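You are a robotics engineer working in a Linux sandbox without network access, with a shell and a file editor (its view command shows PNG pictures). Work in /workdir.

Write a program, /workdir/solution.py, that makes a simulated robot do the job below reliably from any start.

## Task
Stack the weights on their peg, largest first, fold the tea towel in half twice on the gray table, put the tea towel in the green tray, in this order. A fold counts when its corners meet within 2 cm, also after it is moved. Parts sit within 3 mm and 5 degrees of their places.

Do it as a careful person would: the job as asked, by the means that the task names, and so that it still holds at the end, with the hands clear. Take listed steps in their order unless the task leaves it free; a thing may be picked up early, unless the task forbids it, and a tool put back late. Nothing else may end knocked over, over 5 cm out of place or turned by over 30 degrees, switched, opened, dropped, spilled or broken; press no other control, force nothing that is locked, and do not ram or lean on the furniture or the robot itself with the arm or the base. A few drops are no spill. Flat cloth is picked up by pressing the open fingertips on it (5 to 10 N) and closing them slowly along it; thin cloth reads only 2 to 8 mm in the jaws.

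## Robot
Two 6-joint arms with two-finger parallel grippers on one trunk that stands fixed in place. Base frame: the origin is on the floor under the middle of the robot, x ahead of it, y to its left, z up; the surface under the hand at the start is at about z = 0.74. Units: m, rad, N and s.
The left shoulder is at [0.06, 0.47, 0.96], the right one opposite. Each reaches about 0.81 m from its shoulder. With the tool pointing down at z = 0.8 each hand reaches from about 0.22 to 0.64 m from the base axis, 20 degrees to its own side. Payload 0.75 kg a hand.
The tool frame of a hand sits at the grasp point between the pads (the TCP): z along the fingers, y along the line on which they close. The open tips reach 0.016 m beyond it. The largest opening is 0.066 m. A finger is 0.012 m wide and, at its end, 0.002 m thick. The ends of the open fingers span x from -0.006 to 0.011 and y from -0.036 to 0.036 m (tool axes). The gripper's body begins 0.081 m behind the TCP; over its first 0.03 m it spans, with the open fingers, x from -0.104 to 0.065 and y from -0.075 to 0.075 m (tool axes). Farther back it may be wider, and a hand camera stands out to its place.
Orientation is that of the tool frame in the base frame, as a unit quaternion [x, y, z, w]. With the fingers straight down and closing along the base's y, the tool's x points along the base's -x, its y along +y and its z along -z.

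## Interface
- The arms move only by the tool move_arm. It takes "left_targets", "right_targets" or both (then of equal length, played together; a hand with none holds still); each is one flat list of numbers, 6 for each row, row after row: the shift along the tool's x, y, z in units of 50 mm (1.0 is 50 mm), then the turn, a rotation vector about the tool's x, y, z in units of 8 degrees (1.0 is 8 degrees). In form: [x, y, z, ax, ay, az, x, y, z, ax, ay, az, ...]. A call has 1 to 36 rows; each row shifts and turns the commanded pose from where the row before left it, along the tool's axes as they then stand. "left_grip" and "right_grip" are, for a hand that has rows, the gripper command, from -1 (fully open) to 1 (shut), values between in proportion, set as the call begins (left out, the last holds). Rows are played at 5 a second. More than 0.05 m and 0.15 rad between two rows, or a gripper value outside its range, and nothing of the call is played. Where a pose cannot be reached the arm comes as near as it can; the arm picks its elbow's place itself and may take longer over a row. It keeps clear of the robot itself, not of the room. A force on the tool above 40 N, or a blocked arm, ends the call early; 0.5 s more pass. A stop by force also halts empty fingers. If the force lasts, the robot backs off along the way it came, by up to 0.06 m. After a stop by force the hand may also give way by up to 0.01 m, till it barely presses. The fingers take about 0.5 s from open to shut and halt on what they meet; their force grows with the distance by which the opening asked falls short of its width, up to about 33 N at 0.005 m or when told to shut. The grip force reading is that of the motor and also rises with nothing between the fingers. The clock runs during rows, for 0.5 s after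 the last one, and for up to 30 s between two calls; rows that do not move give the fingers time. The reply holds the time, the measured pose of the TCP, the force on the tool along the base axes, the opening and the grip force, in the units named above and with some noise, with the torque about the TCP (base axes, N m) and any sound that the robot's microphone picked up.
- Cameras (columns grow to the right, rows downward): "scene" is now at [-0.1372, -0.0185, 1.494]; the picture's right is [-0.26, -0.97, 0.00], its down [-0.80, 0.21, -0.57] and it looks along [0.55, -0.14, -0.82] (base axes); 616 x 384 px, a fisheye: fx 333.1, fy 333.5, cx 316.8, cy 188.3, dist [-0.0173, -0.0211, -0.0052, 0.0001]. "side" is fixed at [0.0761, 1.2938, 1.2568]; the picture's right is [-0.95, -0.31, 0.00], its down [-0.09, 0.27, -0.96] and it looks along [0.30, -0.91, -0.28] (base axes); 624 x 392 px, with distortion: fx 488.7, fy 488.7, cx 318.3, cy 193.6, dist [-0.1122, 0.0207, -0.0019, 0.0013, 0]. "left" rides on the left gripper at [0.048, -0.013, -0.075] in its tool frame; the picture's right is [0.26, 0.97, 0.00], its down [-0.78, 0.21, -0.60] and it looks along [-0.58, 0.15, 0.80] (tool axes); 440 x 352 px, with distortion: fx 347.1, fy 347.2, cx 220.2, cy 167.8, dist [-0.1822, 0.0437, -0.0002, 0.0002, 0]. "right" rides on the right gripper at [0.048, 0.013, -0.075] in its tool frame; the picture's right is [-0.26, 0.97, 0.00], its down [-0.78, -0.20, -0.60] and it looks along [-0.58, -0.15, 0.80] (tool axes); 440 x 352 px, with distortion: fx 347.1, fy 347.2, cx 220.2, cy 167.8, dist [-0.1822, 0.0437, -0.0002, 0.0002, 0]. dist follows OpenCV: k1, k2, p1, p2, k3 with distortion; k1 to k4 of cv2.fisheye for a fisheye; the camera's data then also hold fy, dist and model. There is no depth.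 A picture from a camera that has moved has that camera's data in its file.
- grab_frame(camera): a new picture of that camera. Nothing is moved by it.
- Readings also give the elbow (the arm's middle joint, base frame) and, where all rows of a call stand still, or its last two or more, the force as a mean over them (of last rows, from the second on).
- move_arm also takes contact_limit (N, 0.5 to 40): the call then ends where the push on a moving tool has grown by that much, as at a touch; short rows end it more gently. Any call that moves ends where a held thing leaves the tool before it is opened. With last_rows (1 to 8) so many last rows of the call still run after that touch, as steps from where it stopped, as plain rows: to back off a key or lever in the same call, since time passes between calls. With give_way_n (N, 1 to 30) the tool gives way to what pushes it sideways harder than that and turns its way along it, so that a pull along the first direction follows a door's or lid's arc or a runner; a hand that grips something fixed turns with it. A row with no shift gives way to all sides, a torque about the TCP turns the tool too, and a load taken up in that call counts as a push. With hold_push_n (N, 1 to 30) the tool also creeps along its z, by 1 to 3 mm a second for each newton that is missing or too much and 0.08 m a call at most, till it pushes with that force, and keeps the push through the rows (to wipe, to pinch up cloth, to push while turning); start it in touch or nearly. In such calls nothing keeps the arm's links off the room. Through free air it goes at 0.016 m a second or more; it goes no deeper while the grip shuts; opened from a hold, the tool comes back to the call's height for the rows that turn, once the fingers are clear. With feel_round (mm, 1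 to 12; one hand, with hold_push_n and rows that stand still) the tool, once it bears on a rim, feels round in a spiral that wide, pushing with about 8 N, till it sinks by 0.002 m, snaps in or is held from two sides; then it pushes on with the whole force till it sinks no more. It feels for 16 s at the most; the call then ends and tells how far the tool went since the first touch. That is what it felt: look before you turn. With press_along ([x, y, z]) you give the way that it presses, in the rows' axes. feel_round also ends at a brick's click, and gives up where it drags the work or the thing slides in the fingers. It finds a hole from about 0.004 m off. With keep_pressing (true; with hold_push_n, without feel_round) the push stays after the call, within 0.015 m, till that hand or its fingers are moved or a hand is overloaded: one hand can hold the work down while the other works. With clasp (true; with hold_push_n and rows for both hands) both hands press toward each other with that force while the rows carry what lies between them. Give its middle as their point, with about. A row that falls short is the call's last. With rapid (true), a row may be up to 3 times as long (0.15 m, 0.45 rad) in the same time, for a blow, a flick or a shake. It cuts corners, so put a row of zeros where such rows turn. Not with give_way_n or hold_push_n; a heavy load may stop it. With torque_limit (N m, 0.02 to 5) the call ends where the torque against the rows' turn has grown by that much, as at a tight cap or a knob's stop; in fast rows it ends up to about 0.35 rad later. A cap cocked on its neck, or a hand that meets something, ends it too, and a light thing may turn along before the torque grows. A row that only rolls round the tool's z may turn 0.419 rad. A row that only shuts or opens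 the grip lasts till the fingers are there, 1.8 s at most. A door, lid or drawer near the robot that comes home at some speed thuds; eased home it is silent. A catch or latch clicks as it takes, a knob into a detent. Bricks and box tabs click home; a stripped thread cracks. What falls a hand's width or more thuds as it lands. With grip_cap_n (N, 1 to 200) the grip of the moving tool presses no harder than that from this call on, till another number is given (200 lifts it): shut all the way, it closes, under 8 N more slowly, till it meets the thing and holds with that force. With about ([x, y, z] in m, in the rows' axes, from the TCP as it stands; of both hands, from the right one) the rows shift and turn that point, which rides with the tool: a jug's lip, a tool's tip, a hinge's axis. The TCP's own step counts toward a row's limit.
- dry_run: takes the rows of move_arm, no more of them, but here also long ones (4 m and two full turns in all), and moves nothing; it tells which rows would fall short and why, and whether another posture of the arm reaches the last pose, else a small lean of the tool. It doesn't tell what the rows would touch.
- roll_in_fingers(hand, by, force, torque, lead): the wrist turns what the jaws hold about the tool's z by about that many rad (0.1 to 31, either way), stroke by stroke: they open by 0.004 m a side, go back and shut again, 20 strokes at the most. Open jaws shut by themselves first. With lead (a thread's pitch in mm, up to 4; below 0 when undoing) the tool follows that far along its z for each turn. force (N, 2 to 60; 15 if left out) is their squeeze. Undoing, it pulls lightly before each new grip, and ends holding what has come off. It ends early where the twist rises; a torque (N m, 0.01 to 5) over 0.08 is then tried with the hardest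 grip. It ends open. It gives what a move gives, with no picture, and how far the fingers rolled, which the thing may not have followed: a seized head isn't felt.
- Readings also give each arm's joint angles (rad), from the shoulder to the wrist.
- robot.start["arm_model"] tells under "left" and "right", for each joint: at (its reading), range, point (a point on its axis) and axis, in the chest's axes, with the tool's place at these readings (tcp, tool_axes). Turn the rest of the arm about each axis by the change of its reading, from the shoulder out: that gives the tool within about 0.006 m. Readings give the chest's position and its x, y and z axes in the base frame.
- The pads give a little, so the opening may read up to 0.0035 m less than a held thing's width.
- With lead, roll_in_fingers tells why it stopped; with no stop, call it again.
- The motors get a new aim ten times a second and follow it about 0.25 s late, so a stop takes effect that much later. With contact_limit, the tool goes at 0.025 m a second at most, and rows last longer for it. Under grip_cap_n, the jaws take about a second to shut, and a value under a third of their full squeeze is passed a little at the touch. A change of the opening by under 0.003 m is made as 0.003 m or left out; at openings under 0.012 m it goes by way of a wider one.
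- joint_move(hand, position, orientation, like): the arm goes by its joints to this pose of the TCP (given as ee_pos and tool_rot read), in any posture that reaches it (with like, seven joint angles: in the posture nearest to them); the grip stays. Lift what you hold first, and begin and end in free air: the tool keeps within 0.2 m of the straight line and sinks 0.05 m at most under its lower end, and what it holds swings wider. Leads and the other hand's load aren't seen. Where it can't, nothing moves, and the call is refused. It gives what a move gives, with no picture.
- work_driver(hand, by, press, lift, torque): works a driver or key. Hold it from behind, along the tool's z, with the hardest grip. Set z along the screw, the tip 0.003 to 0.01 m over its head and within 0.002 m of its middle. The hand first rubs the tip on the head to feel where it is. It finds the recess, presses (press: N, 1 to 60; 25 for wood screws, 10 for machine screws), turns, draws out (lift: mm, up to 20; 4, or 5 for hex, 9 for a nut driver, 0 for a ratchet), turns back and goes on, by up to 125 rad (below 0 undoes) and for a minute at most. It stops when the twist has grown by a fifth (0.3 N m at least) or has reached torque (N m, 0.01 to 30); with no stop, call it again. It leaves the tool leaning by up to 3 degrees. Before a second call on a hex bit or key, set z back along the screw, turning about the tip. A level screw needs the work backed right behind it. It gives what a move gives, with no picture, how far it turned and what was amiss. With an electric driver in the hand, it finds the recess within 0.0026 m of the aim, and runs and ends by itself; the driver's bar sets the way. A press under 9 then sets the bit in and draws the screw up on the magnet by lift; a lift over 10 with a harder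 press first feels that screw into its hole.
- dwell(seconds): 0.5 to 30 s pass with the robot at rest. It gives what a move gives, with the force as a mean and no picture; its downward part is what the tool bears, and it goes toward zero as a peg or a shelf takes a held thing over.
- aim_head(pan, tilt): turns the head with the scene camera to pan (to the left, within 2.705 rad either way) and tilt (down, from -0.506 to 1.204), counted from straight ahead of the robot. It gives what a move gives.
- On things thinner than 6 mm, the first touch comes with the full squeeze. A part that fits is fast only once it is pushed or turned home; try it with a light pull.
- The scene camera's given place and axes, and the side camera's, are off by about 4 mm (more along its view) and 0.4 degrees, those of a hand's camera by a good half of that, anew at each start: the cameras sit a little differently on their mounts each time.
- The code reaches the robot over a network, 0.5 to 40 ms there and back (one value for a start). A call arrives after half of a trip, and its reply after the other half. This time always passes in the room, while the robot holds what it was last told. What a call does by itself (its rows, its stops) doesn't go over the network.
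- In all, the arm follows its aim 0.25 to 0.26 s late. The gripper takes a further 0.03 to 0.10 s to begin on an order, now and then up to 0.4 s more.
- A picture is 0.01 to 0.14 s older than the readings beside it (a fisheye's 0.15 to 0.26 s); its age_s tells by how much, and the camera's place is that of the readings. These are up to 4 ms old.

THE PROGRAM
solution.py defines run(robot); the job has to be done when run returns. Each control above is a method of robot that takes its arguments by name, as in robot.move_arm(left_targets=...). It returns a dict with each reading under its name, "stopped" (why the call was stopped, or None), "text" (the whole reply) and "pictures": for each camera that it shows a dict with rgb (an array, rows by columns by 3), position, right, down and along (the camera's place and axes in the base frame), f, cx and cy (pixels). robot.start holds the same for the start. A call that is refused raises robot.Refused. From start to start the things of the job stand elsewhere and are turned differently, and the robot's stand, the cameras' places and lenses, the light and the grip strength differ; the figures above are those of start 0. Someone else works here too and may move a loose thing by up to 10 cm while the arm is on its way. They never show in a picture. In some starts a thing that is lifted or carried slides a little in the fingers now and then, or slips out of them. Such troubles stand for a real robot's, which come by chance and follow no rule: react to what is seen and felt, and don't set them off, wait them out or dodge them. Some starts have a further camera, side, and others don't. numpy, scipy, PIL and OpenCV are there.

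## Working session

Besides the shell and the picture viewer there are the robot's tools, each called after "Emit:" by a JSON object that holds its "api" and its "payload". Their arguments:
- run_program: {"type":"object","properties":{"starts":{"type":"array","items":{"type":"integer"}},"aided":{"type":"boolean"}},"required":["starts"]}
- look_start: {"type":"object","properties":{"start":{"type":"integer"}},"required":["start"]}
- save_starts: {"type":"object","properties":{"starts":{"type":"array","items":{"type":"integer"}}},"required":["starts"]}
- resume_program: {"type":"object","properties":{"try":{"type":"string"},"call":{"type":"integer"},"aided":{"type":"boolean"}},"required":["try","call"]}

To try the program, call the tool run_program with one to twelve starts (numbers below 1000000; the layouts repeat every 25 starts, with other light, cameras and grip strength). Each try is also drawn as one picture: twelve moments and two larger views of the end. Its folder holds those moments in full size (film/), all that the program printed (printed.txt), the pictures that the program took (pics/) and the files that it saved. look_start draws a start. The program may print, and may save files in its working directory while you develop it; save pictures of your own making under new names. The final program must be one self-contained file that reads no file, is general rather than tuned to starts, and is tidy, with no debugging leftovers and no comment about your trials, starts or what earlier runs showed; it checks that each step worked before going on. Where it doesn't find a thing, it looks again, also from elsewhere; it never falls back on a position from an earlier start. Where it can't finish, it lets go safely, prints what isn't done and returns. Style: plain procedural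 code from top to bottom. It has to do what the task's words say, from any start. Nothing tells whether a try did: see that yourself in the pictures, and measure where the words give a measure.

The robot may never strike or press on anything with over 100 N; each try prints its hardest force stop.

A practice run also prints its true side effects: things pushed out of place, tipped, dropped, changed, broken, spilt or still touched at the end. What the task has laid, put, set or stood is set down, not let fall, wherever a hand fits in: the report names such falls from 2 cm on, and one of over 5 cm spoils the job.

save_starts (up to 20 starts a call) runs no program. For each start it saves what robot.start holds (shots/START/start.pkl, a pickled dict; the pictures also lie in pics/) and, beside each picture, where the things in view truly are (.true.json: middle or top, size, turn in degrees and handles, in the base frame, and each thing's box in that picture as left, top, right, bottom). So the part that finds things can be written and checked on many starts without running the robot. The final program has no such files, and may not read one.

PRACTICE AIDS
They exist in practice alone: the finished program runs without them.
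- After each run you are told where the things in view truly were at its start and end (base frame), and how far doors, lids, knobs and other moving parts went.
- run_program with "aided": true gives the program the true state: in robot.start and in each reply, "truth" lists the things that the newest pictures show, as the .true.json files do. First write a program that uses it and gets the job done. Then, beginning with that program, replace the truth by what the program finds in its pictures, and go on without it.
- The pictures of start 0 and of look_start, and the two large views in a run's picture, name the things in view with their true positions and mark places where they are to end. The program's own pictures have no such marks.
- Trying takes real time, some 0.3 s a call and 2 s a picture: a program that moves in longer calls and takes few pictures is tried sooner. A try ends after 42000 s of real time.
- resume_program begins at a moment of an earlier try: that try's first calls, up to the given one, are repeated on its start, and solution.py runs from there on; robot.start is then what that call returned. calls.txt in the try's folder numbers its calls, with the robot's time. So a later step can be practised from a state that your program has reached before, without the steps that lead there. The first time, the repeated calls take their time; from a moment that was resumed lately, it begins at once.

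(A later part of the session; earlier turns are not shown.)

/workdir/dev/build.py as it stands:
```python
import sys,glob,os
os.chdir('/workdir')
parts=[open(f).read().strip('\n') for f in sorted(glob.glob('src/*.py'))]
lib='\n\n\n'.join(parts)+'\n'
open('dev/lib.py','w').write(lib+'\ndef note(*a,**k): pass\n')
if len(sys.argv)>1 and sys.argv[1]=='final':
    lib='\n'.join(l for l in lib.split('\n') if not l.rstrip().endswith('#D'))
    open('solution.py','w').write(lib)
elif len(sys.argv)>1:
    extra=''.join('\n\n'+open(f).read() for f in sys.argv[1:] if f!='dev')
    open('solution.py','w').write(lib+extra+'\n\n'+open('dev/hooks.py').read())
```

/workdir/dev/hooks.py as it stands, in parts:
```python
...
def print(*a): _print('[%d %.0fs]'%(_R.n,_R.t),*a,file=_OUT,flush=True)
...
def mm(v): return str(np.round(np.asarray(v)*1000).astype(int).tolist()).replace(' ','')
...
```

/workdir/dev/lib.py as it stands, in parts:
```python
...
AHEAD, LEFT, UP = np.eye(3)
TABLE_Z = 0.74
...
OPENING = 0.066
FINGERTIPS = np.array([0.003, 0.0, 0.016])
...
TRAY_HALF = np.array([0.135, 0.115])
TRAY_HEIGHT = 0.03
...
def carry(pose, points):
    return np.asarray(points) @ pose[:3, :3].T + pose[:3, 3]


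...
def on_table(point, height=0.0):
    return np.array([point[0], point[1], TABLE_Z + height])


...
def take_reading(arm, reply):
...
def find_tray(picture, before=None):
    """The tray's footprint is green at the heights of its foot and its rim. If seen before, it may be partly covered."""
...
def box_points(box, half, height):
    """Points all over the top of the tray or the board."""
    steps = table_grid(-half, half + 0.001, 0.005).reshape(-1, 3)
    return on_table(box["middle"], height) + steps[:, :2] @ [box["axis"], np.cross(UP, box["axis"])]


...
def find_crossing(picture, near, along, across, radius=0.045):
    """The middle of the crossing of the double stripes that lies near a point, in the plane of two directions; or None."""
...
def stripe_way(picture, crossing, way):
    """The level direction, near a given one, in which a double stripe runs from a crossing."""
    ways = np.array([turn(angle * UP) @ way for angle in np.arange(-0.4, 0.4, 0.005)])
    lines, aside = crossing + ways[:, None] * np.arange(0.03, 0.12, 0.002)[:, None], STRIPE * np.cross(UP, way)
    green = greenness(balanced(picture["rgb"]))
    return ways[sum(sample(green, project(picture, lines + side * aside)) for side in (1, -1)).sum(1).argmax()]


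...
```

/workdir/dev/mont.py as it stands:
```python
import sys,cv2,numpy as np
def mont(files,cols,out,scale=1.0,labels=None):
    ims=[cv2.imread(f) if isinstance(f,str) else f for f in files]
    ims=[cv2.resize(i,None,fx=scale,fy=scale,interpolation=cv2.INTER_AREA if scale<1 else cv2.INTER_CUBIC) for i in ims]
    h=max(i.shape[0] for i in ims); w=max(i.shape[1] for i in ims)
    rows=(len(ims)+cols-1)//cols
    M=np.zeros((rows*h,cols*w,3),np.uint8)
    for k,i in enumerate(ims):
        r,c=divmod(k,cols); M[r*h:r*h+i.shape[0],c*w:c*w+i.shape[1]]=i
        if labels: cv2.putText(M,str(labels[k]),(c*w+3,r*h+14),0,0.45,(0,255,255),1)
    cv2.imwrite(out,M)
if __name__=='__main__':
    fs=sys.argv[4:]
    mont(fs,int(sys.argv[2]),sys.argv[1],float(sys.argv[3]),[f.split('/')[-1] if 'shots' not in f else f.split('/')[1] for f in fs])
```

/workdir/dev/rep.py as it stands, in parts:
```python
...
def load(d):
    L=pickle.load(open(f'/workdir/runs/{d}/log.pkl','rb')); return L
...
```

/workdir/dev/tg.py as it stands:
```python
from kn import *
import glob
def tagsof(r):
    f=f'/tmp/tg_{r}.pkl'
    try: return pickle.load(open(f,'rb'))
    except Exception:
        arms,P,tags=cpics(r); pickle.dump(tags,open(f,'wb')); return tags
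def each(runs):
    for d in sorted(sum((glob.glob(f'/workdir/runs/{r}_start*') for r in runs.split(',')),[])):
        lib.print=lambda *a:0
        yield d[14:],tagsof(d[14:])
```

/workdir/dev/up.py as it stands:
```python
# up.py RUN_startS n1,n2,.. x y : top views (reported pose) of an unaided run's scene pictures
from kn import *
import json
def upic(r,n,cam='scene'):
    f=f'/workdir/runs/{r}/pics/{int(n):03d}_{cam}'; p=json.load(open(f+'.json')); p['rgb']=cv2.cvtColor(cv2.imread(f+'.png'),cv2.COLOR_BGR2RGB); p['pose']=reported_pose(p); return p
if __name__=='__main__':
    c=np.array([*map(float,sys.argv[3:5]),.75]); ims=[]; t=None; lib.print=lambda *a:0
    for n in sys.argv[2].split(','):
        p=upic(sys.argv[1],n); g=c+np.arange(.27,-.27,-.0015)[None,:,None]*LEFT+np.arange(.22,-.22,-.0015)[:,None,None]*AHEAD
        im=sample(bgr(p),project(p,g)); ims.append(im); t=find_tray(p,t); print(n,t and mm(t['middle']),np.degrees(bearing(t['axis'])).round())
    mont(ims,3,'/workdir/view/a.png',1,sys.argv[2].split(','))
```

View /workdir/view/a.png

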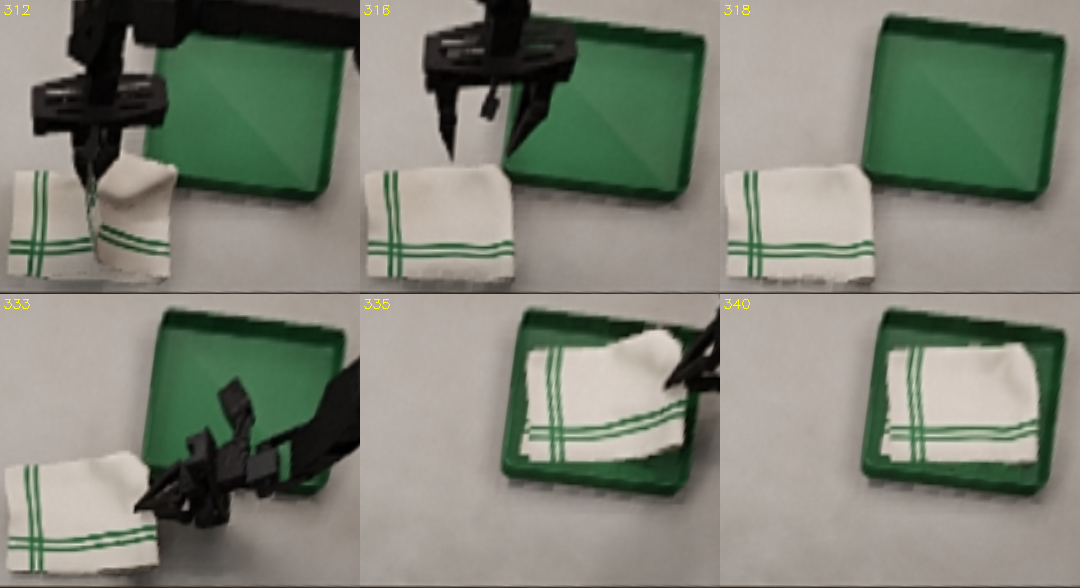

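```bash
cd /workdir && ls runs/046_start126 runs/045_start100; cat dev/t_p.py dev/csum.py dev/kn.py dev/hooks.py
```

```text
runs/045_start100:
calls.txt
film
film.png
log.pkl
out.txt
pics
printed.txt
solution.py

runs/046_start126:
calls.txt
film
film.png
pics
printed.txt
solution.py
# corner positions in the packet frame at the tags, relative to C0
from tg import *
for r,T in each(sys.argv[1]):
    if 'tray' not in T: continue
    o=[r.replace('_start',':')]
    for t in sys.argv[2].split(','):
        if t not in T: o.append(t+' -'); continue
        C=T[t]['C']; c=np.array(T[t]['T']['centre'])
        y=unit((C.mean(0)-c)*[1,1,0]); y=turn(-.62*UP)@y; x=np.cross(y,UP); D=(C-C[0])@np.c_[x,y]
        o.append(t+' '+' '.join('%3d,%3d'%tuple(np.round(D[k]*1000)) for k in(3,1,2))+' s%.0f'%(1000*np.linalg.norm(C[:,None]-C,axis=2).max()))
    print(' | '.join(o),'yaw%.0f'%np.degrees(bearing(x)), 'nudged' in T)
# csum.py RUN [tags]: corner offsets in the packet's own frame (x across, y toward the tail) at the report tags
import sys,glob,re
from rep import *
def q(v): return ','.join(str(int(round(x*1000))) for x in v)
tags=(sys.argv[2] if len(sys.argv)>2 else 'fold2,t-shut,t-gate,t-over,t-down,tray').split(',')
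for d in sorted(glob.glob(f'/workdir/runs/{sys.argv[1]}_start*')):
    L=[x for x in pickle.load(open(d+'/log.pkl','rb'))[1:] if x[0]!='note']; out=[]
    for l in open(d+'/out.txt'):
        m=re.match(r'\[(\d+) \S+ \*\* (\S+)',l)
        if m and m[2] in tags:
            T=[t for n,k,r in L[:int(m[1])] for t in r.get('truth',[]) if t['name']=='tea towel'][-1]; C=np.array(T['own_corners'])
            y=unit((C.mean(0)-T['centre'])*[1,1,0]); y=turn(-.62*UP)@y; x=np.cross(y,UP); C2=C@np.c_[x,y]
            out.append(f"{m[2]} e{q((C2[0]+C2[3]-C2[1]-C2[2])/2)}"+(f" p {q(C2[0]-C2[3])} {q(C2[1]-C2[2])} s{q([np.linalg.norm(C[:,None]-C,axis=2).max()])} yaw{np.degrees(bearing(x)):.0f}" if m[2] in(tags[0],tags[-1]) else ''))
    print(d.split('start')[1],' | '.join(out))
from rep import *
exec(open('/workdir/exp/known.py').read())
GAUGE={0:(2,-2.7),2:(-1.6,-.7),5:(9.6,-3.9),7:(1.4,0),8:(1.9,-.3),9:(-.2,-3.9),10:(-6.4,-.5),13:(0,-1.5),15:(.3,-2.9),24:(-.8,-2.1)}
def kpics(r):
    L=load(r); rob=types.SimpleNamespace(start=L[0][2]); arms=[make_arm(rob,h) for h in('left','right')]
    s,SP=known_start(rob,arms); arms,P=pics(L,arms)
    for p in P:
        if p['hand']=='scene': p['pose']=SP
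    return arms,P,np.r_[GAUGE[s],0]/1000
def cpics(r):
    "pictures of a run with its own calibration (or the stored one); also tags -> (call, towel truth, right arm pose)"
    import re,copy
    L=load(r); rob=types.SimpleNamespace(start=L[0][2]); arms=[make_arm(rob,h) for h in('left','right')]
    cal=[x for n,k,x in L if n=='note' and k=='cal']; lib.print=lambda *a:0
    if cal:
        for a,b in zip(arms,cal[-1]['arms']): a['errors']=b['errors']; a['white']=b['white']
        arms,P=pics(L,arms)
        for p in P:
            if p['hand']=='scene': p['pose']=p['pose']@cal[-1]['head']
    else: arms,P,_=kpics(r)
    C=[x for x in L[1:] if x[0]!='note']; tags={}
    for l in open(f'/workdir/runs/{r}/out.txt'):
        m=re.match(r'\[(\d+) \S+ \*\* (\S+)',l)
        if m:
            n=int(m[1]); T=[t for _,_,x in C[:n] for t in x.get('truth',[]) if t['name']=='tea towel']; last=[x for _,_,x in C[:n] if 'left_ee_pos' in x][-1]
            for a in arms: take_reading(a,last)
            tags[m[2]]=dict(call=n,C=np.array(T[-1]['own_corners']) if T else None,T=T[-1] if T else None,arms=copy.deepcopy(arms),**{h:([p for p in P if p['hand']==h and n-4<p['call']<=n] or [None])[-1] for h in('left','right','scene')})
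    return arms,P,tags
def mm(v): return str(np.round(np.asarray(v)*1000).astype(int).tolist()).replace(' ','')
lib.mm=mm
# ---- dev hooks
import pickle as _pk, traceback as _tb, time as _time
_LOG=[]
_VARS={11:1,12:2,3:1,24:2,1:1,5:2,13:1,7:2,8:1,16:2,20:1,23:2}
_OUT=open('out.txt','w'); _print=print
def print(*a): _print('[%d %.0fs]'%(_R.n,_R.t),*a,file=_OUT,flush=True)
def note(tag,**kw):
    import copy
    _LOG.append(('note',tag,copy.deepcopy(kw)))
class _Rob:
    def __init__(s,r): s._r=r; s.start=r.start; s.Refused=r.Refused; s.n=0; s.t=0; s.truth={t['name']:t for t in r.start.get('truth',[])}
    def __getattr__(s,n):
        def f(**kw):
            r=getattr(s._r,n)(**kw); s.n+=1; s.last=r
            s.t=r.get('time_s',s.t)
            s.truth.update({t['name']:t for t in r.get('truth',[])})
            _LOG.append((n,kw,r))
            if r.get('stopped'): print('   [call %d stopped: %s]'%(s.n,r['stopped']))
            for k in r:
                if 'sound' in k or 'heard' in k or 'reach' in k: print('   [call %d %s: %s]'%(s.n,k,r[k]))
            return r
        return f
_run=run
def run(robot):
    global _R,VAR
    _t={t['name']:t for t in robot.start.get('truth',[])}.get('blue pattern weight'); _L={0: [0.38, 0.424], 1: [0.6, 0.478], 2: [0.34, 0.391], 3: [0.366, 0.374], 4: [0.33, 0.34], 5: [0.335, 0.278], 6: [0.395, 0.423], 7: [0.425, 0.473], 8: [0.297, 0.421], 9: [0.456, 0.31], 10: [0.453, 0.34], 11: [0.549, 0.372], 12: [0.345, 0.386], 13: [0.484, 0.282], 14: [0.313, 0.407], 15: [0.32, 0.391], 16: [0.293, 0.385], 17: [0.281, 0.365], 18: [0.306, 0.373], 19: [0.326, 0.388], 20: [0.293, 0.388], 21: [0.299, 0.386], 22: [0.387, 0.432], 23: [0.285, 0.384], 24: [0.301, 0.292]}
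    VAR=_VARS.get(min(_L,key=lambda s:np.abs(np.array(_L[s])-_t['centre'][:2]).sum()) if _t else -1,1)
    np.set_printoptions(suppress=True,linewidth=200,precision=4)
    _LOG.append(('start',{},robot.start)); t0=_time.time(); _R=_Rob(robot)
    print('VAR',VAR)
    try: _run(_R)
    except Exception: print(_tb.format_exc()); _print(_tb.format_exc()[-400:])
    _pk.dump(_LOG,open('log.pkl','wb'))
    print('real %.0f s, cpu %.0f s'%(_time.time()-t0,_time.process_time()))

def mm(v): return str(np.round(np.asarray(v)*1000).astype(int).tolist()).replace(' ','')
def report(robot,arms,tag,extra=None):
    if 'tea towel' not in robot.truth: print('**',tag,[round(a['width']*1000,1) for a in arms],'' if extra is None else mm(extra)); return
    robot.grab_frame(camera='right'); robot.grab_frame(camera='scene')
    T=robot.truth['tea towel']; C=np.array(T['own_corners'])
    print('**',tag,'pairs',mm([C[0]-C[3],C[1]-C[2]]),'e',mm((C[0]+C[3]-C[1]-C[2])/2),'spread',mm(np.linalg.norm(C[:,None]-C,axis=2).max()),'at',mm((C[0]+C[3])[:2]/2),T['top_z'],T['lies_open'],[round(a['width']*1000,1) for a in arms],'' if extra is None else mm(extra))

def wreport(robot,arm,tag,kind,pose,stand=None):
    f=lambda v:str((np.asarray(v)*1000).round(1).tolist()).replace(' ','')
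    note('w',what=tag,kind=kind,pose=pose,stand=stand,hand=arm['pose'])
    s=['##',tag,kind,'w%.1f'%(arm['width']*1000),'F',str(arm['force'].round().astype(int).tolist()).replace(' ','')]
    if tag in('held','over','at'): h=np.linalg.inv(arm['pose'])@pose; s+=['inhand',f(h[:3,3]),np.degrees(h[:2,2]).round(1)]
    if stand is not None: s+=['est',f((np.linalg.inv(stand)@pose)[:3,3])]
    if 'peg stand' in robot.truth:
        if tag in('over','in','seat','hover','set'): robot.grab_frame(camera='scene' if tag=='over' else 'left')
        t=robot.truth.get('peg stand' if kind=='stand' else kind+' pattern weight')
        if t:
            s+=['err',f(carry(pose,[0,0,.046*(kind=='stand')])-t['centre']),'tilt %.0f/%d'%(np.degrees(np.arccos(pose[2,2])),t['tilt'])]
            if stand is not None: S=robot.truth['peg stand']; s+=['true',mm(np.array(t['centre'])-S['centre']+[0,0,.046]),S['tilt']]
    print(*s)
```

```bash
cd /workdir && python3 dev/build.py && cd dev && cat > t_g.py <<'E'
# crossing displacement at the crease grasp, from the pictures of unaided runs
from up import *
import glob,os
lib.print=lambda *a:0
for d in sorted(glob.glob(f'/workdir/runs/{sys.argv[1]}_start*')):
    r=os.path.basename(d); ns=sorted(int(os.path.basename(f)[:3]) for f in glob.glob(d+'/pics/*_scene.png'))
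    a,b,e=upic(r,ns[-4]),upic(r,ns[-3]),upic(r,ns[-1])
    out=-LEFT; c=find_crossing(a,np.array([.33,-.05,.747]),out,AHEAD,.12)
    if c is None: print(r,'none'); continue
    out=stripe_way(a,c,out); ac=np.cross(UP,out); c2=find_crossing(b,c,out,ac,.06); tray=find_tray(a)
    crease=on_table(c+.036*ac+.178*out); rim=box_points(tray,TRAY_HALF,TRAY_HEIGHT)-crease
    room=(rim@out)[np.abs(rim@ac)<.045].min(initial=1); room2=(rim@out)[np.abs(rim@ac)<.085].min(initial=1)
    t2=find_tray(e,tray); c3=find_crossing(e,on_table(t2['middle']-.065*t2['axis']-.035*np.cross(UP,t2['axis']),.01),t2['axis'],np.cross(UP,t2['axis']),.06)
    print(r,ns[-4:],mm(c),'out',mm(out),'moved',c2 is not None and mm([(c2-c)@out,(c2-c)@ac]),'room %.3f %.3f'%(room,room2),'final',c3 is not None and mm([(c3-t2['middle'])@t2['axis'],(c3-t2['middle'])@np.cross(UP,t2['axis'])]))
E
python3 t_g.py 046; cat tg.py; grep -h "t-ready\|t-in\|t-shut" ../runs/045_start*/out.txt | cut -c1-200
```

```text
046_start126 [318, 333, 335, 340] [297,-32,747] out [-15,-1000,0] moved [2,0] room 0.241 -0.018 final [-59,-45]
046_start128 [308, 325, 327, 332] [293,-24,747] out [-50,-999,0] moved [0,0] room 1.000 1.000 final [-70,-39]
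046_start129 [316, 331, 333, 338] [350,-65,747] out [-10,-1000,0] moved [2,0] room 1.000 0.111 final [-121,-27]
046_start131 [324, 337, 339, 344] [326,-44,747] out [15,-1000,0] moved [0,-1] room 1.000 0.174 final [-60,-42]
046_start132 [357, 370, 372, 377] [292,45,747] out [10,-1000,0] moved [2,-1] room 0.172 0.070 final [-67,-45]
046_start136 [313, 329, 331, 336] [293,15,747] out [-130,-992,0] moved [59,7] room 0.086 0.070 final [-73,-29]
046_start137 [389, 403, 405, 410] [359,-92,747] out [-35,-999,0] moved [3,-1] room 1.000 1.000 final [-117,-20]
046_start141 [361, 376, 378, 383] [349,-92,747] out [-15,-1000,0] moved [0,0] room 1.000 1.000 final [-118,-63]
046_start143 [401, 417, 419, 424] [309,-18,747] out [-80,-997,0] moved [1,-1] room 1.000 0.067 final [-58,-43]
046_start144 [363, 376, 378, 383] [295,-29,747] out [0,-1000,0] moved [-15,-1] room 1.000 -0.005 final [-87,-45]
046_start145 [368, 383, 385, 390] [303,-47,747] out [5,-1000,0] moved [0,1] room 1.000 1.000 final [-69,-41]
046_start147 [331, 349, 351, 356] [351,-52,747] out [-5,-1000,0] moved [0,0] room 0.256 0.101 final [-122,-53]
from kn import *
import glob
def tagsof(r):
    f=f'/tmp/tg_{r}.pkl'
    try: return pickle.load(open(f,'rb'))
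    except Exception:
        arms,P,tags=cpics(r); pickle.dump(tags,open(f,'wb')); return tags
def each(runs):
    for d in sorted(sum((glob.glob(f'/workdir/runs/{r}_start*') for r in runs.split(',')),[])):
        lib.print=lambda *a:0
        yield d[14:],tagsof(d[14:])
[363 447s] ** t-ready pairs [[3,12,0],[7,-9,-2]] e [-8,-6,-5] spread 18 at [252,22] 0.77 0.27 [65.6] [[319,-192,740],[0,0,6]]
[366 454s] ** t-in pairs [[3,12,0],[7,-9,-2]] e [-8,-6,-5] spread 18 at [252,22] 0.772 0.27 [65.6] 
[372 457s] ** t-shut pairs [[2,12,0],[7,-9,-2]] e [-8,-6,-5] spread 18 at [251,20] 0.793 0.26 [3.2] 
[335 430s] ** t-ready pairs [[2,12,0],[8,-4,-2]] e [2,1,-5] spread 12 at [307,-54] 0.772 0.27 [65.9] [[382,-267,740],[0,0,3]]
[338 437s] ** t-in pairs [[1,12,0],[9,-4,-2]] e [2,2,-5] spread 12 at [306,-54] 0.772 0.26 [65.9] 
[344 440s] ** t-shut pairs [[1,12,0],[9,-4,-2]] e [2,1,-5] spread 12 at [306,-56] 0.805 0.25 [5.9] 
[320 394s] ** t-ready pairs [[2,13,0],[6,-11,-2]] e [-5,-1,-5] spread 15 at [305,-36] 0.77 0.27 [66.0] [[388,-249,740],[0,0,7]]
[323 401s] ** t-in pairs [[2,13,0],[6,-11,-2]] e [-5,-1,-5] spread 15 at [305,-34] 0.773 0.27 [66.0] 
[329 405s] ** t-shut pairs [[1,13,0],[7,-8,-2]] e [-4,-1,-5] spread 13 at [304,-36] 0.793 0.25 [6.4] 
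[342 443s] ** t-ready pairs [[2,13,0],[5,-11,-2]] e [-11,3,-5] spread 20 at [254,-6] 0.773 0.27 [66.0] [[327,-223,740],[0,0,3]]
[345 449s] ** t-in pairs [[2,13,0],[5,-11,-2]] e [-11,3,-5] spread 20 at [254,-6] 0.774 0.26 [66.0] 
[351 453s] ** t-shut pairs [[1,12,0],[5,-10,-2]] e [-10,3,-5] spread 19 at [254,-7] 0.8 0.25 [3.2] 
[310 378s] ** t-ready pairs [[1,14,0],[5,-10,-2]] e [-2,-2,-5] spread 15 at [252,-17] 0.769 0.27 [65.9] [[330,-234,740],[0,0,11]]
[313 385s] ** t-in pairs [[0,14,0],[4,-9,-2]] e [-2,-2,-5] spread 14 at [252,-17] 0.77 0.26 [65.9] 
[319 388s] ** t-shut pairs [[0,14,0],[7,-5,-2]] e [-1,0,-5] spread 14 at [252,-18] 0.791 0.25 [6.2] 
[330 430s] ** t-ready pairs [[-3,13,0],[5,-5,-2]] e [4,-1,-5] spread 14 at [308,-50] 0.768 0.27 [66.0] [[380,-264,740],[0,0,5]]
[333 437s] ** t-in pairs [[-3,14,0],[5,-5,-2]] e [4,-2,-5] spread 15 at [308,-51] 0.772 0.27 [66.0] 
[339 441s] ** t-shut pairs [[-3,14,0],[7,-3,-2]] e [6,0,-5] spread 15 at [308,-52] 0.793 0.25 [6.2] 
[339 428s] ** t-ready pairs [[0,14,0],[3,-11,-2]] e [-7,-3,-4] spread 17 at [310,-60] 0.77 0.26 [66.0] [[392,-270,740],[0,0,5]]
[342 434s] ** t-in pairs [[0,13,0],[3,-10,-2]] e [-7,-3,-4] spread 17 at [310,-60] 0.772 0.26 [66.0] 
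[348 438s] ** t-shut pairs [[1,14,0],[2,-10,-2]] e [-7,-4,-4] spread 18 at [310,-61] 0.801 0.25 [5.5] 
[360 457s] ** t-ready pairs [[0,12,0],[4,-9,-2]] e [-6,-2,-5] spread 14 at [270,-8] 0.77 0.27 [65.9] [[350,-225,740],[0,0,6]]
[363 464s] ** t-in pairs [[1,13,0],[4,-8,-2]] e [-7,-1,-5] spread 14 at [270,-8] 0.77 0.26 [65.9] 
[369 467s] ** t-shut pairs [[0,12,0],[5,-9,-2]] e [-7,-1,-5] spread 14 at [269,-9] 0.792 0.25 [8.4] 
[362 475s] ** t-ready pairs [[-1,13,0],[5,-5,-2]] e [-1,0,-5] spread 13 at [256,132] 0.768 0.27 [65.8] [[325,-88,740],[0,0,5]]
[365 482s] ** t-in pairs [[-1,13,0],[5,-4,-2]] e [-1,1,-5] spread 13 at [256,132] 0.769 0.26 [65.8] 
[371 486s] ** t-shut pairs [[-2,13,0],[6,-5,-2]] e [-1,1,-5] spread 13 at [255,132] 0.795 0.25 [6.2] 
[376 486s] ** t-ready pairs [[2,12,0],[7,-7,-2]] e [-7,-2,-5] spread 14 at [253,-20] 0.772 0.27 [65.9] [[327,-234,740],[0,0,5]]
[379 492s] ** t-in pairs [[2,12,0],[6,-6,-2]] e [-6,-2,-5] spread 13 at [253,-20] 0.773 0.27 [65.9] 
[385 496s] ** t-shut pairs [[2,12,0],[8,-5,-3]] e [-5,-1,-6] spread 12 at [252,-23] 0.798 0.25 [6.7] 
[318 409s] ** t-ready pairs [[2,12,0],[1,-4,-3]] e [-8,-1,-6] spread 14 at [252,26] 0.77 0.27 [66.1] [[320,-201,740],[0,0,8]]
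[321 416s] ** t-in pairs [[3,12,0],[2,-3,-3]] e [-8,0,-6] spread 13 at [252,26] 0.77 0.27 [66.1] 
[327 419s] ** t-shut pairs [[2,12,0],[3,-4,-3]] e [-8,0,-6] spread 13 at [251,25] 0.797 0.25 [6.8] 
[358 447s] ** t-ready pairs [[1,13,0],[4,-11,-2]] e [-9,-2,-5] spread 17 at [252,-14] 0.773 0.27 [66.0] [[329,-227,740],[0,0,8]]
[361 454s] ** t-in pairs [[1,13,0],[4,-11,-2]] e [-9,-2,-5] spread 17 at [252,-14] 0.773 0.27 [66.0] 
[367 457s] ** t-shut pairs [[1,14,0],[7,-7,-2]] e [-8,-1,-5] spread 15 at [252,-15] 0.801 0.26 [6.6] 
```

```bash
cd /workdir && tail -32 runs/046_start144/calls.txt; tail -28 runs/046_start145/calls.txt; md5sum solution.py
```

```text
312 441.1 s grab_frame
313 444.5 s move_arm
314 444.6 s grab_frame
315 447.4 s move_arm
316 448.3 s move_arm
317 449.2 s move_arm
318 450.3 s move_arm
319 453.3 s move_arm
320 453.3 s grab_frame
321 457.1 s move_arm
322 457.1 s grab_frame
323 461.4 s move_arm
324 463.3 s move_arm
325 464.3 s move_arm
326 465.2 s move_arm
327 466.1 s move_arm
328 467.2 s move_arm
329 468.1 s move_arm
330 474.8 s move_arm
331 475.7 s move_arm
332 476.6 s move_arm
333 477.5 s move_arm
334 478.2 s move_arm
335 478.2 s grab_frame
336 483.6 s move_arm
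337 483.6 s grab_frame
338 485.9 s move_arm
339 487.2 s move_arm
340 489.3 s move_arm
341 492.5 s move_arm
342 492.5 s grab_frame
343 493.9 s move_arm
323 460.2 s move_arm
324 462.1 s move_arm
325 465.1 s move_arm
326 465.1 s grab_frame
327 468.9 s move_arm
328 468.9 s grab_frame
329 473.2 s move_arm
330 475.1 s move_arm
331 476.0 s move_arm
332 476.9 s move_arm
333 477.9 s move_arm
334 478.8 s move_arm
335 479.9 s move_arm
336 480.8 s move_arm
337 481.7 s move_arm
338 488.4 s move_arm
339 489.3 s move_arm
340 490.2 s move_arm
341 491.1 s move_arm
342 491.8 s move_arm
343 491.8 s grab_frame
344 497.3 s move_arm
345 497.3 s grab_frame
346 499.6 s move_arm
347 500.5 s move_arm
348 502.6 s move_arm
349 505.5 s move_arm
350 505.5 s grab_frame
c3327a2c4204878dc76ec236c5c669a0  solution.py
```

```bash
cd /workdir/dev && cat rep.py | head -50; cat > t_fd.py <<'E'
from tg import *
import copy
for r,T in each(sys.argv[1]):
    if 't-ready' not in T: continue
    L=load(r); C=[x for x in L[1:] if x[0]!='note']; n=T['t-ready']['call']; arm=copy.deepcopy(T['t-ready']['arms'][1]); o=[]
    k=n-3
    while C[k][0]!='grab_frame': k-=1
    for x in C[k+2:n+1]:
        if x[0]!='move_arm': continue
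        take_reading(arm,x[2]); side=np.array([0,-np.sign(arm['pose'][2,1])/2,0])
        o.append('%.1f/%d'%((carry(arm['pose'],FINGERTIPS+OPENING*side)[2]-TABLE_Z)*1000,round(arm['force'][2])))
    print(r,' '.join(o))
E
python3 t_fd.py 045,037
```

```text
import sys,pickle,types,glob
sys.path.insert(0,'/workdir/dev')
from lib import *
import lib
from mont import mont
np.set_printoptions(suppress=True,linewidth=200,precision=4)
def load(d):
    L=pickle.load(open(f'/workdir/runs/{d}/log.pkl','rb')); return L
def pics(L,arms=None):
    rob=types.SimpleNamespace(start=L[0][2])
    arms=arms or [make_arm(rob,h) for h in('left','right')]
    out=[];T={t['name']:t for t in L[0][2].get('truth',[])};c=0
    for n,kw,r in L[1:]:
        if n=='note': continue
        c+=1
        T={**T,**{t['name']:t for t in r.get('truth',[])}}
        if 'left_ee_pos' in r: last=r
        if n=='grab_frame':
            rob.grab_frame=lambda camera:r
            if kw['camera'] in('scene','side'):
                p=dict(r['pictures'][kw['camera']]); p['pose']=reported_pose(p); p['hand']=kw['camera']
            else:
                a=arms[kw['camera']=='right']; take_reading(a,last); p=hand_picture(rob,a)
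            p['T']=T; p['call']=c; out.append(p)
    return arms,out
def bgr(p): return cv2.cvtColor(p['rgb'] if isinstance(p,dict) else p,cv2.COLOR_RGB2BGR)
def dots(im,px,col=(0,255,0),s=1,r=12):
    for a in np.reshape(px,(-1,2)):
        if np.abs(a).max()<2000: cv2.circle(im,tuple((((a+.5)*s-.5)*16).astype(int)),r,col,-1,cv2.LINE_AA,4)
037_start52 13.7/2 9.9/2 5.1/3 2.0/2 -1.0/10 -0.0/-4 1.6/-3 2.1/-3 0.0/-4
037_start54 14.1/2 10.2/2 6.2/2 2.1/2 1.7/12 4.3/-4 4.4/-3 3.8/-4
037_start56 13.8/2 9.5/2 5.0/3 3.9/11 4.1/-3 7.0/-2 7.9/1 7.5/2 4.5/-2
037_start68 14.2/3 10.6/3 6.2/1 2.6/3 -0.2/6 -0.9/17 -0.0/-3 1.1/-3 1.2/-4
037_start69 14.8/1 10.6/2 6.8/3 4.3/5 3.9/17 5.6/-4 6.0/-2 6.6/-3 5.9/-2
037_start71 13.8/2 9.6/2 6.6/4 6.1/15 6.3/-4 9.1/-3 8.6/-3
037_start72 14.3/1 11.2/1 6.9/2 3.2/2 2.4/13 4.4/-4 5.4/-3 4.8/-4
037_start84 12.4/3 9.2/3 6.8/7 6.4/15 8.6/-3 9.2/-3 8.3/-3
037_start90 15.1/2 9.3/2 6.7/3 3.1/3 1.1/8 0.6/16 1.3/-4 2.8/-3 3.4/-3 3.7/-2 1.2/-2
045_start100 14.5/2 10.0/3 6.4/3 3.2/4 2.8/17 4.1/-3 6.5/-3 4.1/-3
045_start102 16.1/2 12.4/3 8.0/2 3.5/3 0.7/5 -0.1/14 1.7/-3 2.1/-4 2.9/-4 2.1/-3
045_start105 11.2/2 8.4/2 5.3/2 3.5/11 6.2/-3 6.9/-2 7.8/-4
045_start108 14.5/1 9.7/2 6.1/2 2.2/2 0.5/10 2.9/-4 3.5/-3 3.0/0 3.6/-3 2.2/-4
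045_start109 12.4/2 8.8/2 7.6/14 8.6/-4 9.9/-2 10.5/-3 8.8/-3
045_start110 14.0/2 9.8/2 5.5/1 2.6/7 2.1/16 3.5/-3 5.5/-2 4.9/-3
045_start113 12.2/1 9.4/2 4.3/2 2.1/8 1.6/17 3.5/-3 4.0/-3 3.5/-3
045_start114 13.4/2 9.8/2 5.2/2 2.7/9 5.0/-4 5.4/-4 5.7/-3 4.7/-3
045_start115 16.0/2 10.9/2 7.3/3 3.3/2 1.5/8 1.8/-4 3.6/-3 4.3/-2 5.4/-4 5.4/-2 1.9/-4
045_start117 14.1/2 10.4/2 5.9/2 2.7/6 2.2/15 3.7/-4 5.4/-4 5.6/1 4.2/-4
045_start121 13.3/2 9.8/3 6.6/2 5.1/11 7.2/-4 7.4/-2 7.5/-3
045_start123 11.8/1 6.7/2 5.5/6 4.8/19 5.3/-2 6.8/-2 7.9/-3 5.4/-1
```

```bash
cd /workdir/dev && python3 t_p.py 045,037 fold2,t-shut,t-end,tray
```

```text
037:52 | fold2   0,-12   6, -8   1, -1 s13 | t-shut  -1,-12   5, -8  -2, -3 s12 | t-end   0,-15   0,-10  -9, -8 s15 | tray   1,-15   0,-10  -9, -8 s15 yaw-2 False
037:54 | fold2  -1,-14   3, -8   0,  1 s16 | t-shut   0,-14   3, -9   1,  0 s15 | t-end  -2,-16  -2,-10  -8, -8 s16 | tray  -1,-17  -2,-11  -7, -8 s17 yaw15 False
037:56 | fold2   2,-12   3, -6  -4,  1 s16 | t-shut   2,-12   3, -6  -5, -1 s14 | t-end   2,-15   0, -8 -10, -8 s15 | tray   2,-15   0, -7 -10, -8 s15 yaw0 False
037:68 | fold2   0,-12   5, -5  -1,  0 s13 | t-shut   0,-11   6, -5  -1,  0 s13 | t-end   1,-12   3, -6  -9,-11 s15 | tray   1,-13   3, -7  -9,-11 s16 yaw16 False
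037:69 | fold2  -2,-13   2,-13  -3, -3 s14 | t-shut  -2,-13   2,-13  -4, -5 s14 | t-end  -2,-14  -1,-14 -11,-14 s19 | tray  -1,-14  -1,-14 -11,-14 s19 yaw10 False
037:71 | fold2  -1,-13   6, -9  -1,  0 s14 | t-shut  -2,-13   4, -9  -4, -4 s13 | t-end  -2,-15   2,-11 -11,-13 s18 | tray  -2,-15   2,-11 -11,-13 s18 yaw11 False
037:72 | fold2   1,-13   6, -9   2, -2 s13 | t-shut   1,-13   6, -9   1, -3 s13 | t-end   1,-15   3,-11  -6,-10 s15 | tray   0,-15   3,-10  -6,-10 s15 yaw-5 False
037:84 | fold2  -1,-13  -1, -9  -6,  0 s15 | t-shut  -1,-13  -1, -9  -6,  0 s15 | t-end  -1,-18  -5, -9  -9,  1 s21 | tray  -1,-18  -5, -9  -8,  1 s21 yaw30 False
037:90 | fold2   0,-15   4,-10   0, -6 s15 | t-shut  -1,-15   2,-10  -2, -7 s15 | t-end   0,-15  -1,-12 -11,-15 s19 | tray   0,-15  -1,-12 -11,-15 s19 yaw-5 True
045:100 | fold2  -2,-12  10, -4   3,  4 s18 | t-shut  -1,-12  10, -4   3,  4 s18 | t-end  -2,-14   8, -5  -1,  1 s16 | tray  -2,-14   8, -5  -2,  1 s15 yaw-10 False
045:102 | fold2  -2,-12   1, -9  -7, -5 s12 | t-shut  -1,-12   2, -9  -7, -5 s12 | t-end   1,-15  -2,-10 -11,-10 s16 | tray   1,-15  -2,-10 -11,-10 s16 yaw-8 False
045:105 | fold2  -2,-13   7,-11   1,  0 s15 | t-shut  -1,-13   7,-10   0, -2 s13 | t-end  -1,-15   3,-10  -8,-10 s15 | tray  -1,-15   3,-10  -8,-10 s15 yaw1 False
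045:108 | fold2  -2,-13  12,-15   7, -4 s20 | t-shut  -1,-12  12,-14   7, -4 s19 | t-end  -1,-15   7,-14   0, -9 s17 | tray  -2,-15   7,-14   0, -8 s16 yaw17 False
045:109 | fold2  -1,-14   4,-10  -1,  0 s15 | t-shut   0,-14   4,-10  -3, -5 s14 | t-end  -2,-16   2,-10  -7, -9 s16 | tray  -2,-17   1,-11  -7, -9 s17 yaw16 False
045:110 | fold2   3,-13   0, -8  -5, -3 s14 | t-shut   3,-14  -1, -8  -8, -5 s15 | t-end   3,-16  -5,-11 -13,-12 s18 | tray   4,-16  -5,-11 -12,-12 s17 yaw-13 False
045:113 | fold2   0,-14   8, -9   5,  2 s17 | t-shut  -1,-14   7, -8   5,  2 s18 | t-end  -3,-17   2, -9  -1, -2 s17 | tray  -2,-17   2, -8  -1, -1 s18 yaw15 False
045:114 | fold2   0,-12   8, -9   4,  0 s14 | t-shut   0,-12   9, -9   4,  0 s14 | t-end  -2,-14   6, -9  -4, -9 s15 | tray  -1,-14   6, -8  -4, -9 s15 yaw22 False
045:115 | fold2   2,-14   5,-10   0, -5 s14 | t-shut   2,-13   5,-10  -1, -5 s13 | t-end   2,-13   2,-11  -7,-11 s14 | tray   2,-13   3,-11  -6,-11 s14 yaw-8 True
045:117 | fold2  -1,-12   9, -7   2,  0 s14 | t-shut  -2,-12   8, -7   0, -2 s12 | t-end   0,-12   6, -9  -5,-11 s13 | tray   0,-12   6, -9  -5,-12 s14 yaw-6 False
045:121 | fold2  -1,-12   7, -6   6, -3 s14 | t-shut  -1,-12   8, -8   5, -4 s13 | t-end  -1,-12   4, -9  -3, -9 s12 | tray  -1,-12   4, -9  -3,-10 s12 yaw-0 False
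045:123 | fold2  -1,-13  10,-10   6,  1 s17 | t-shut  -1,-14  11,-10   4, -3 s15 | t-end  -2,-15   6,-10  -2, -9 s16 | tray   0,-16   7,-10  -3,-10 s16 yaw23 False
```

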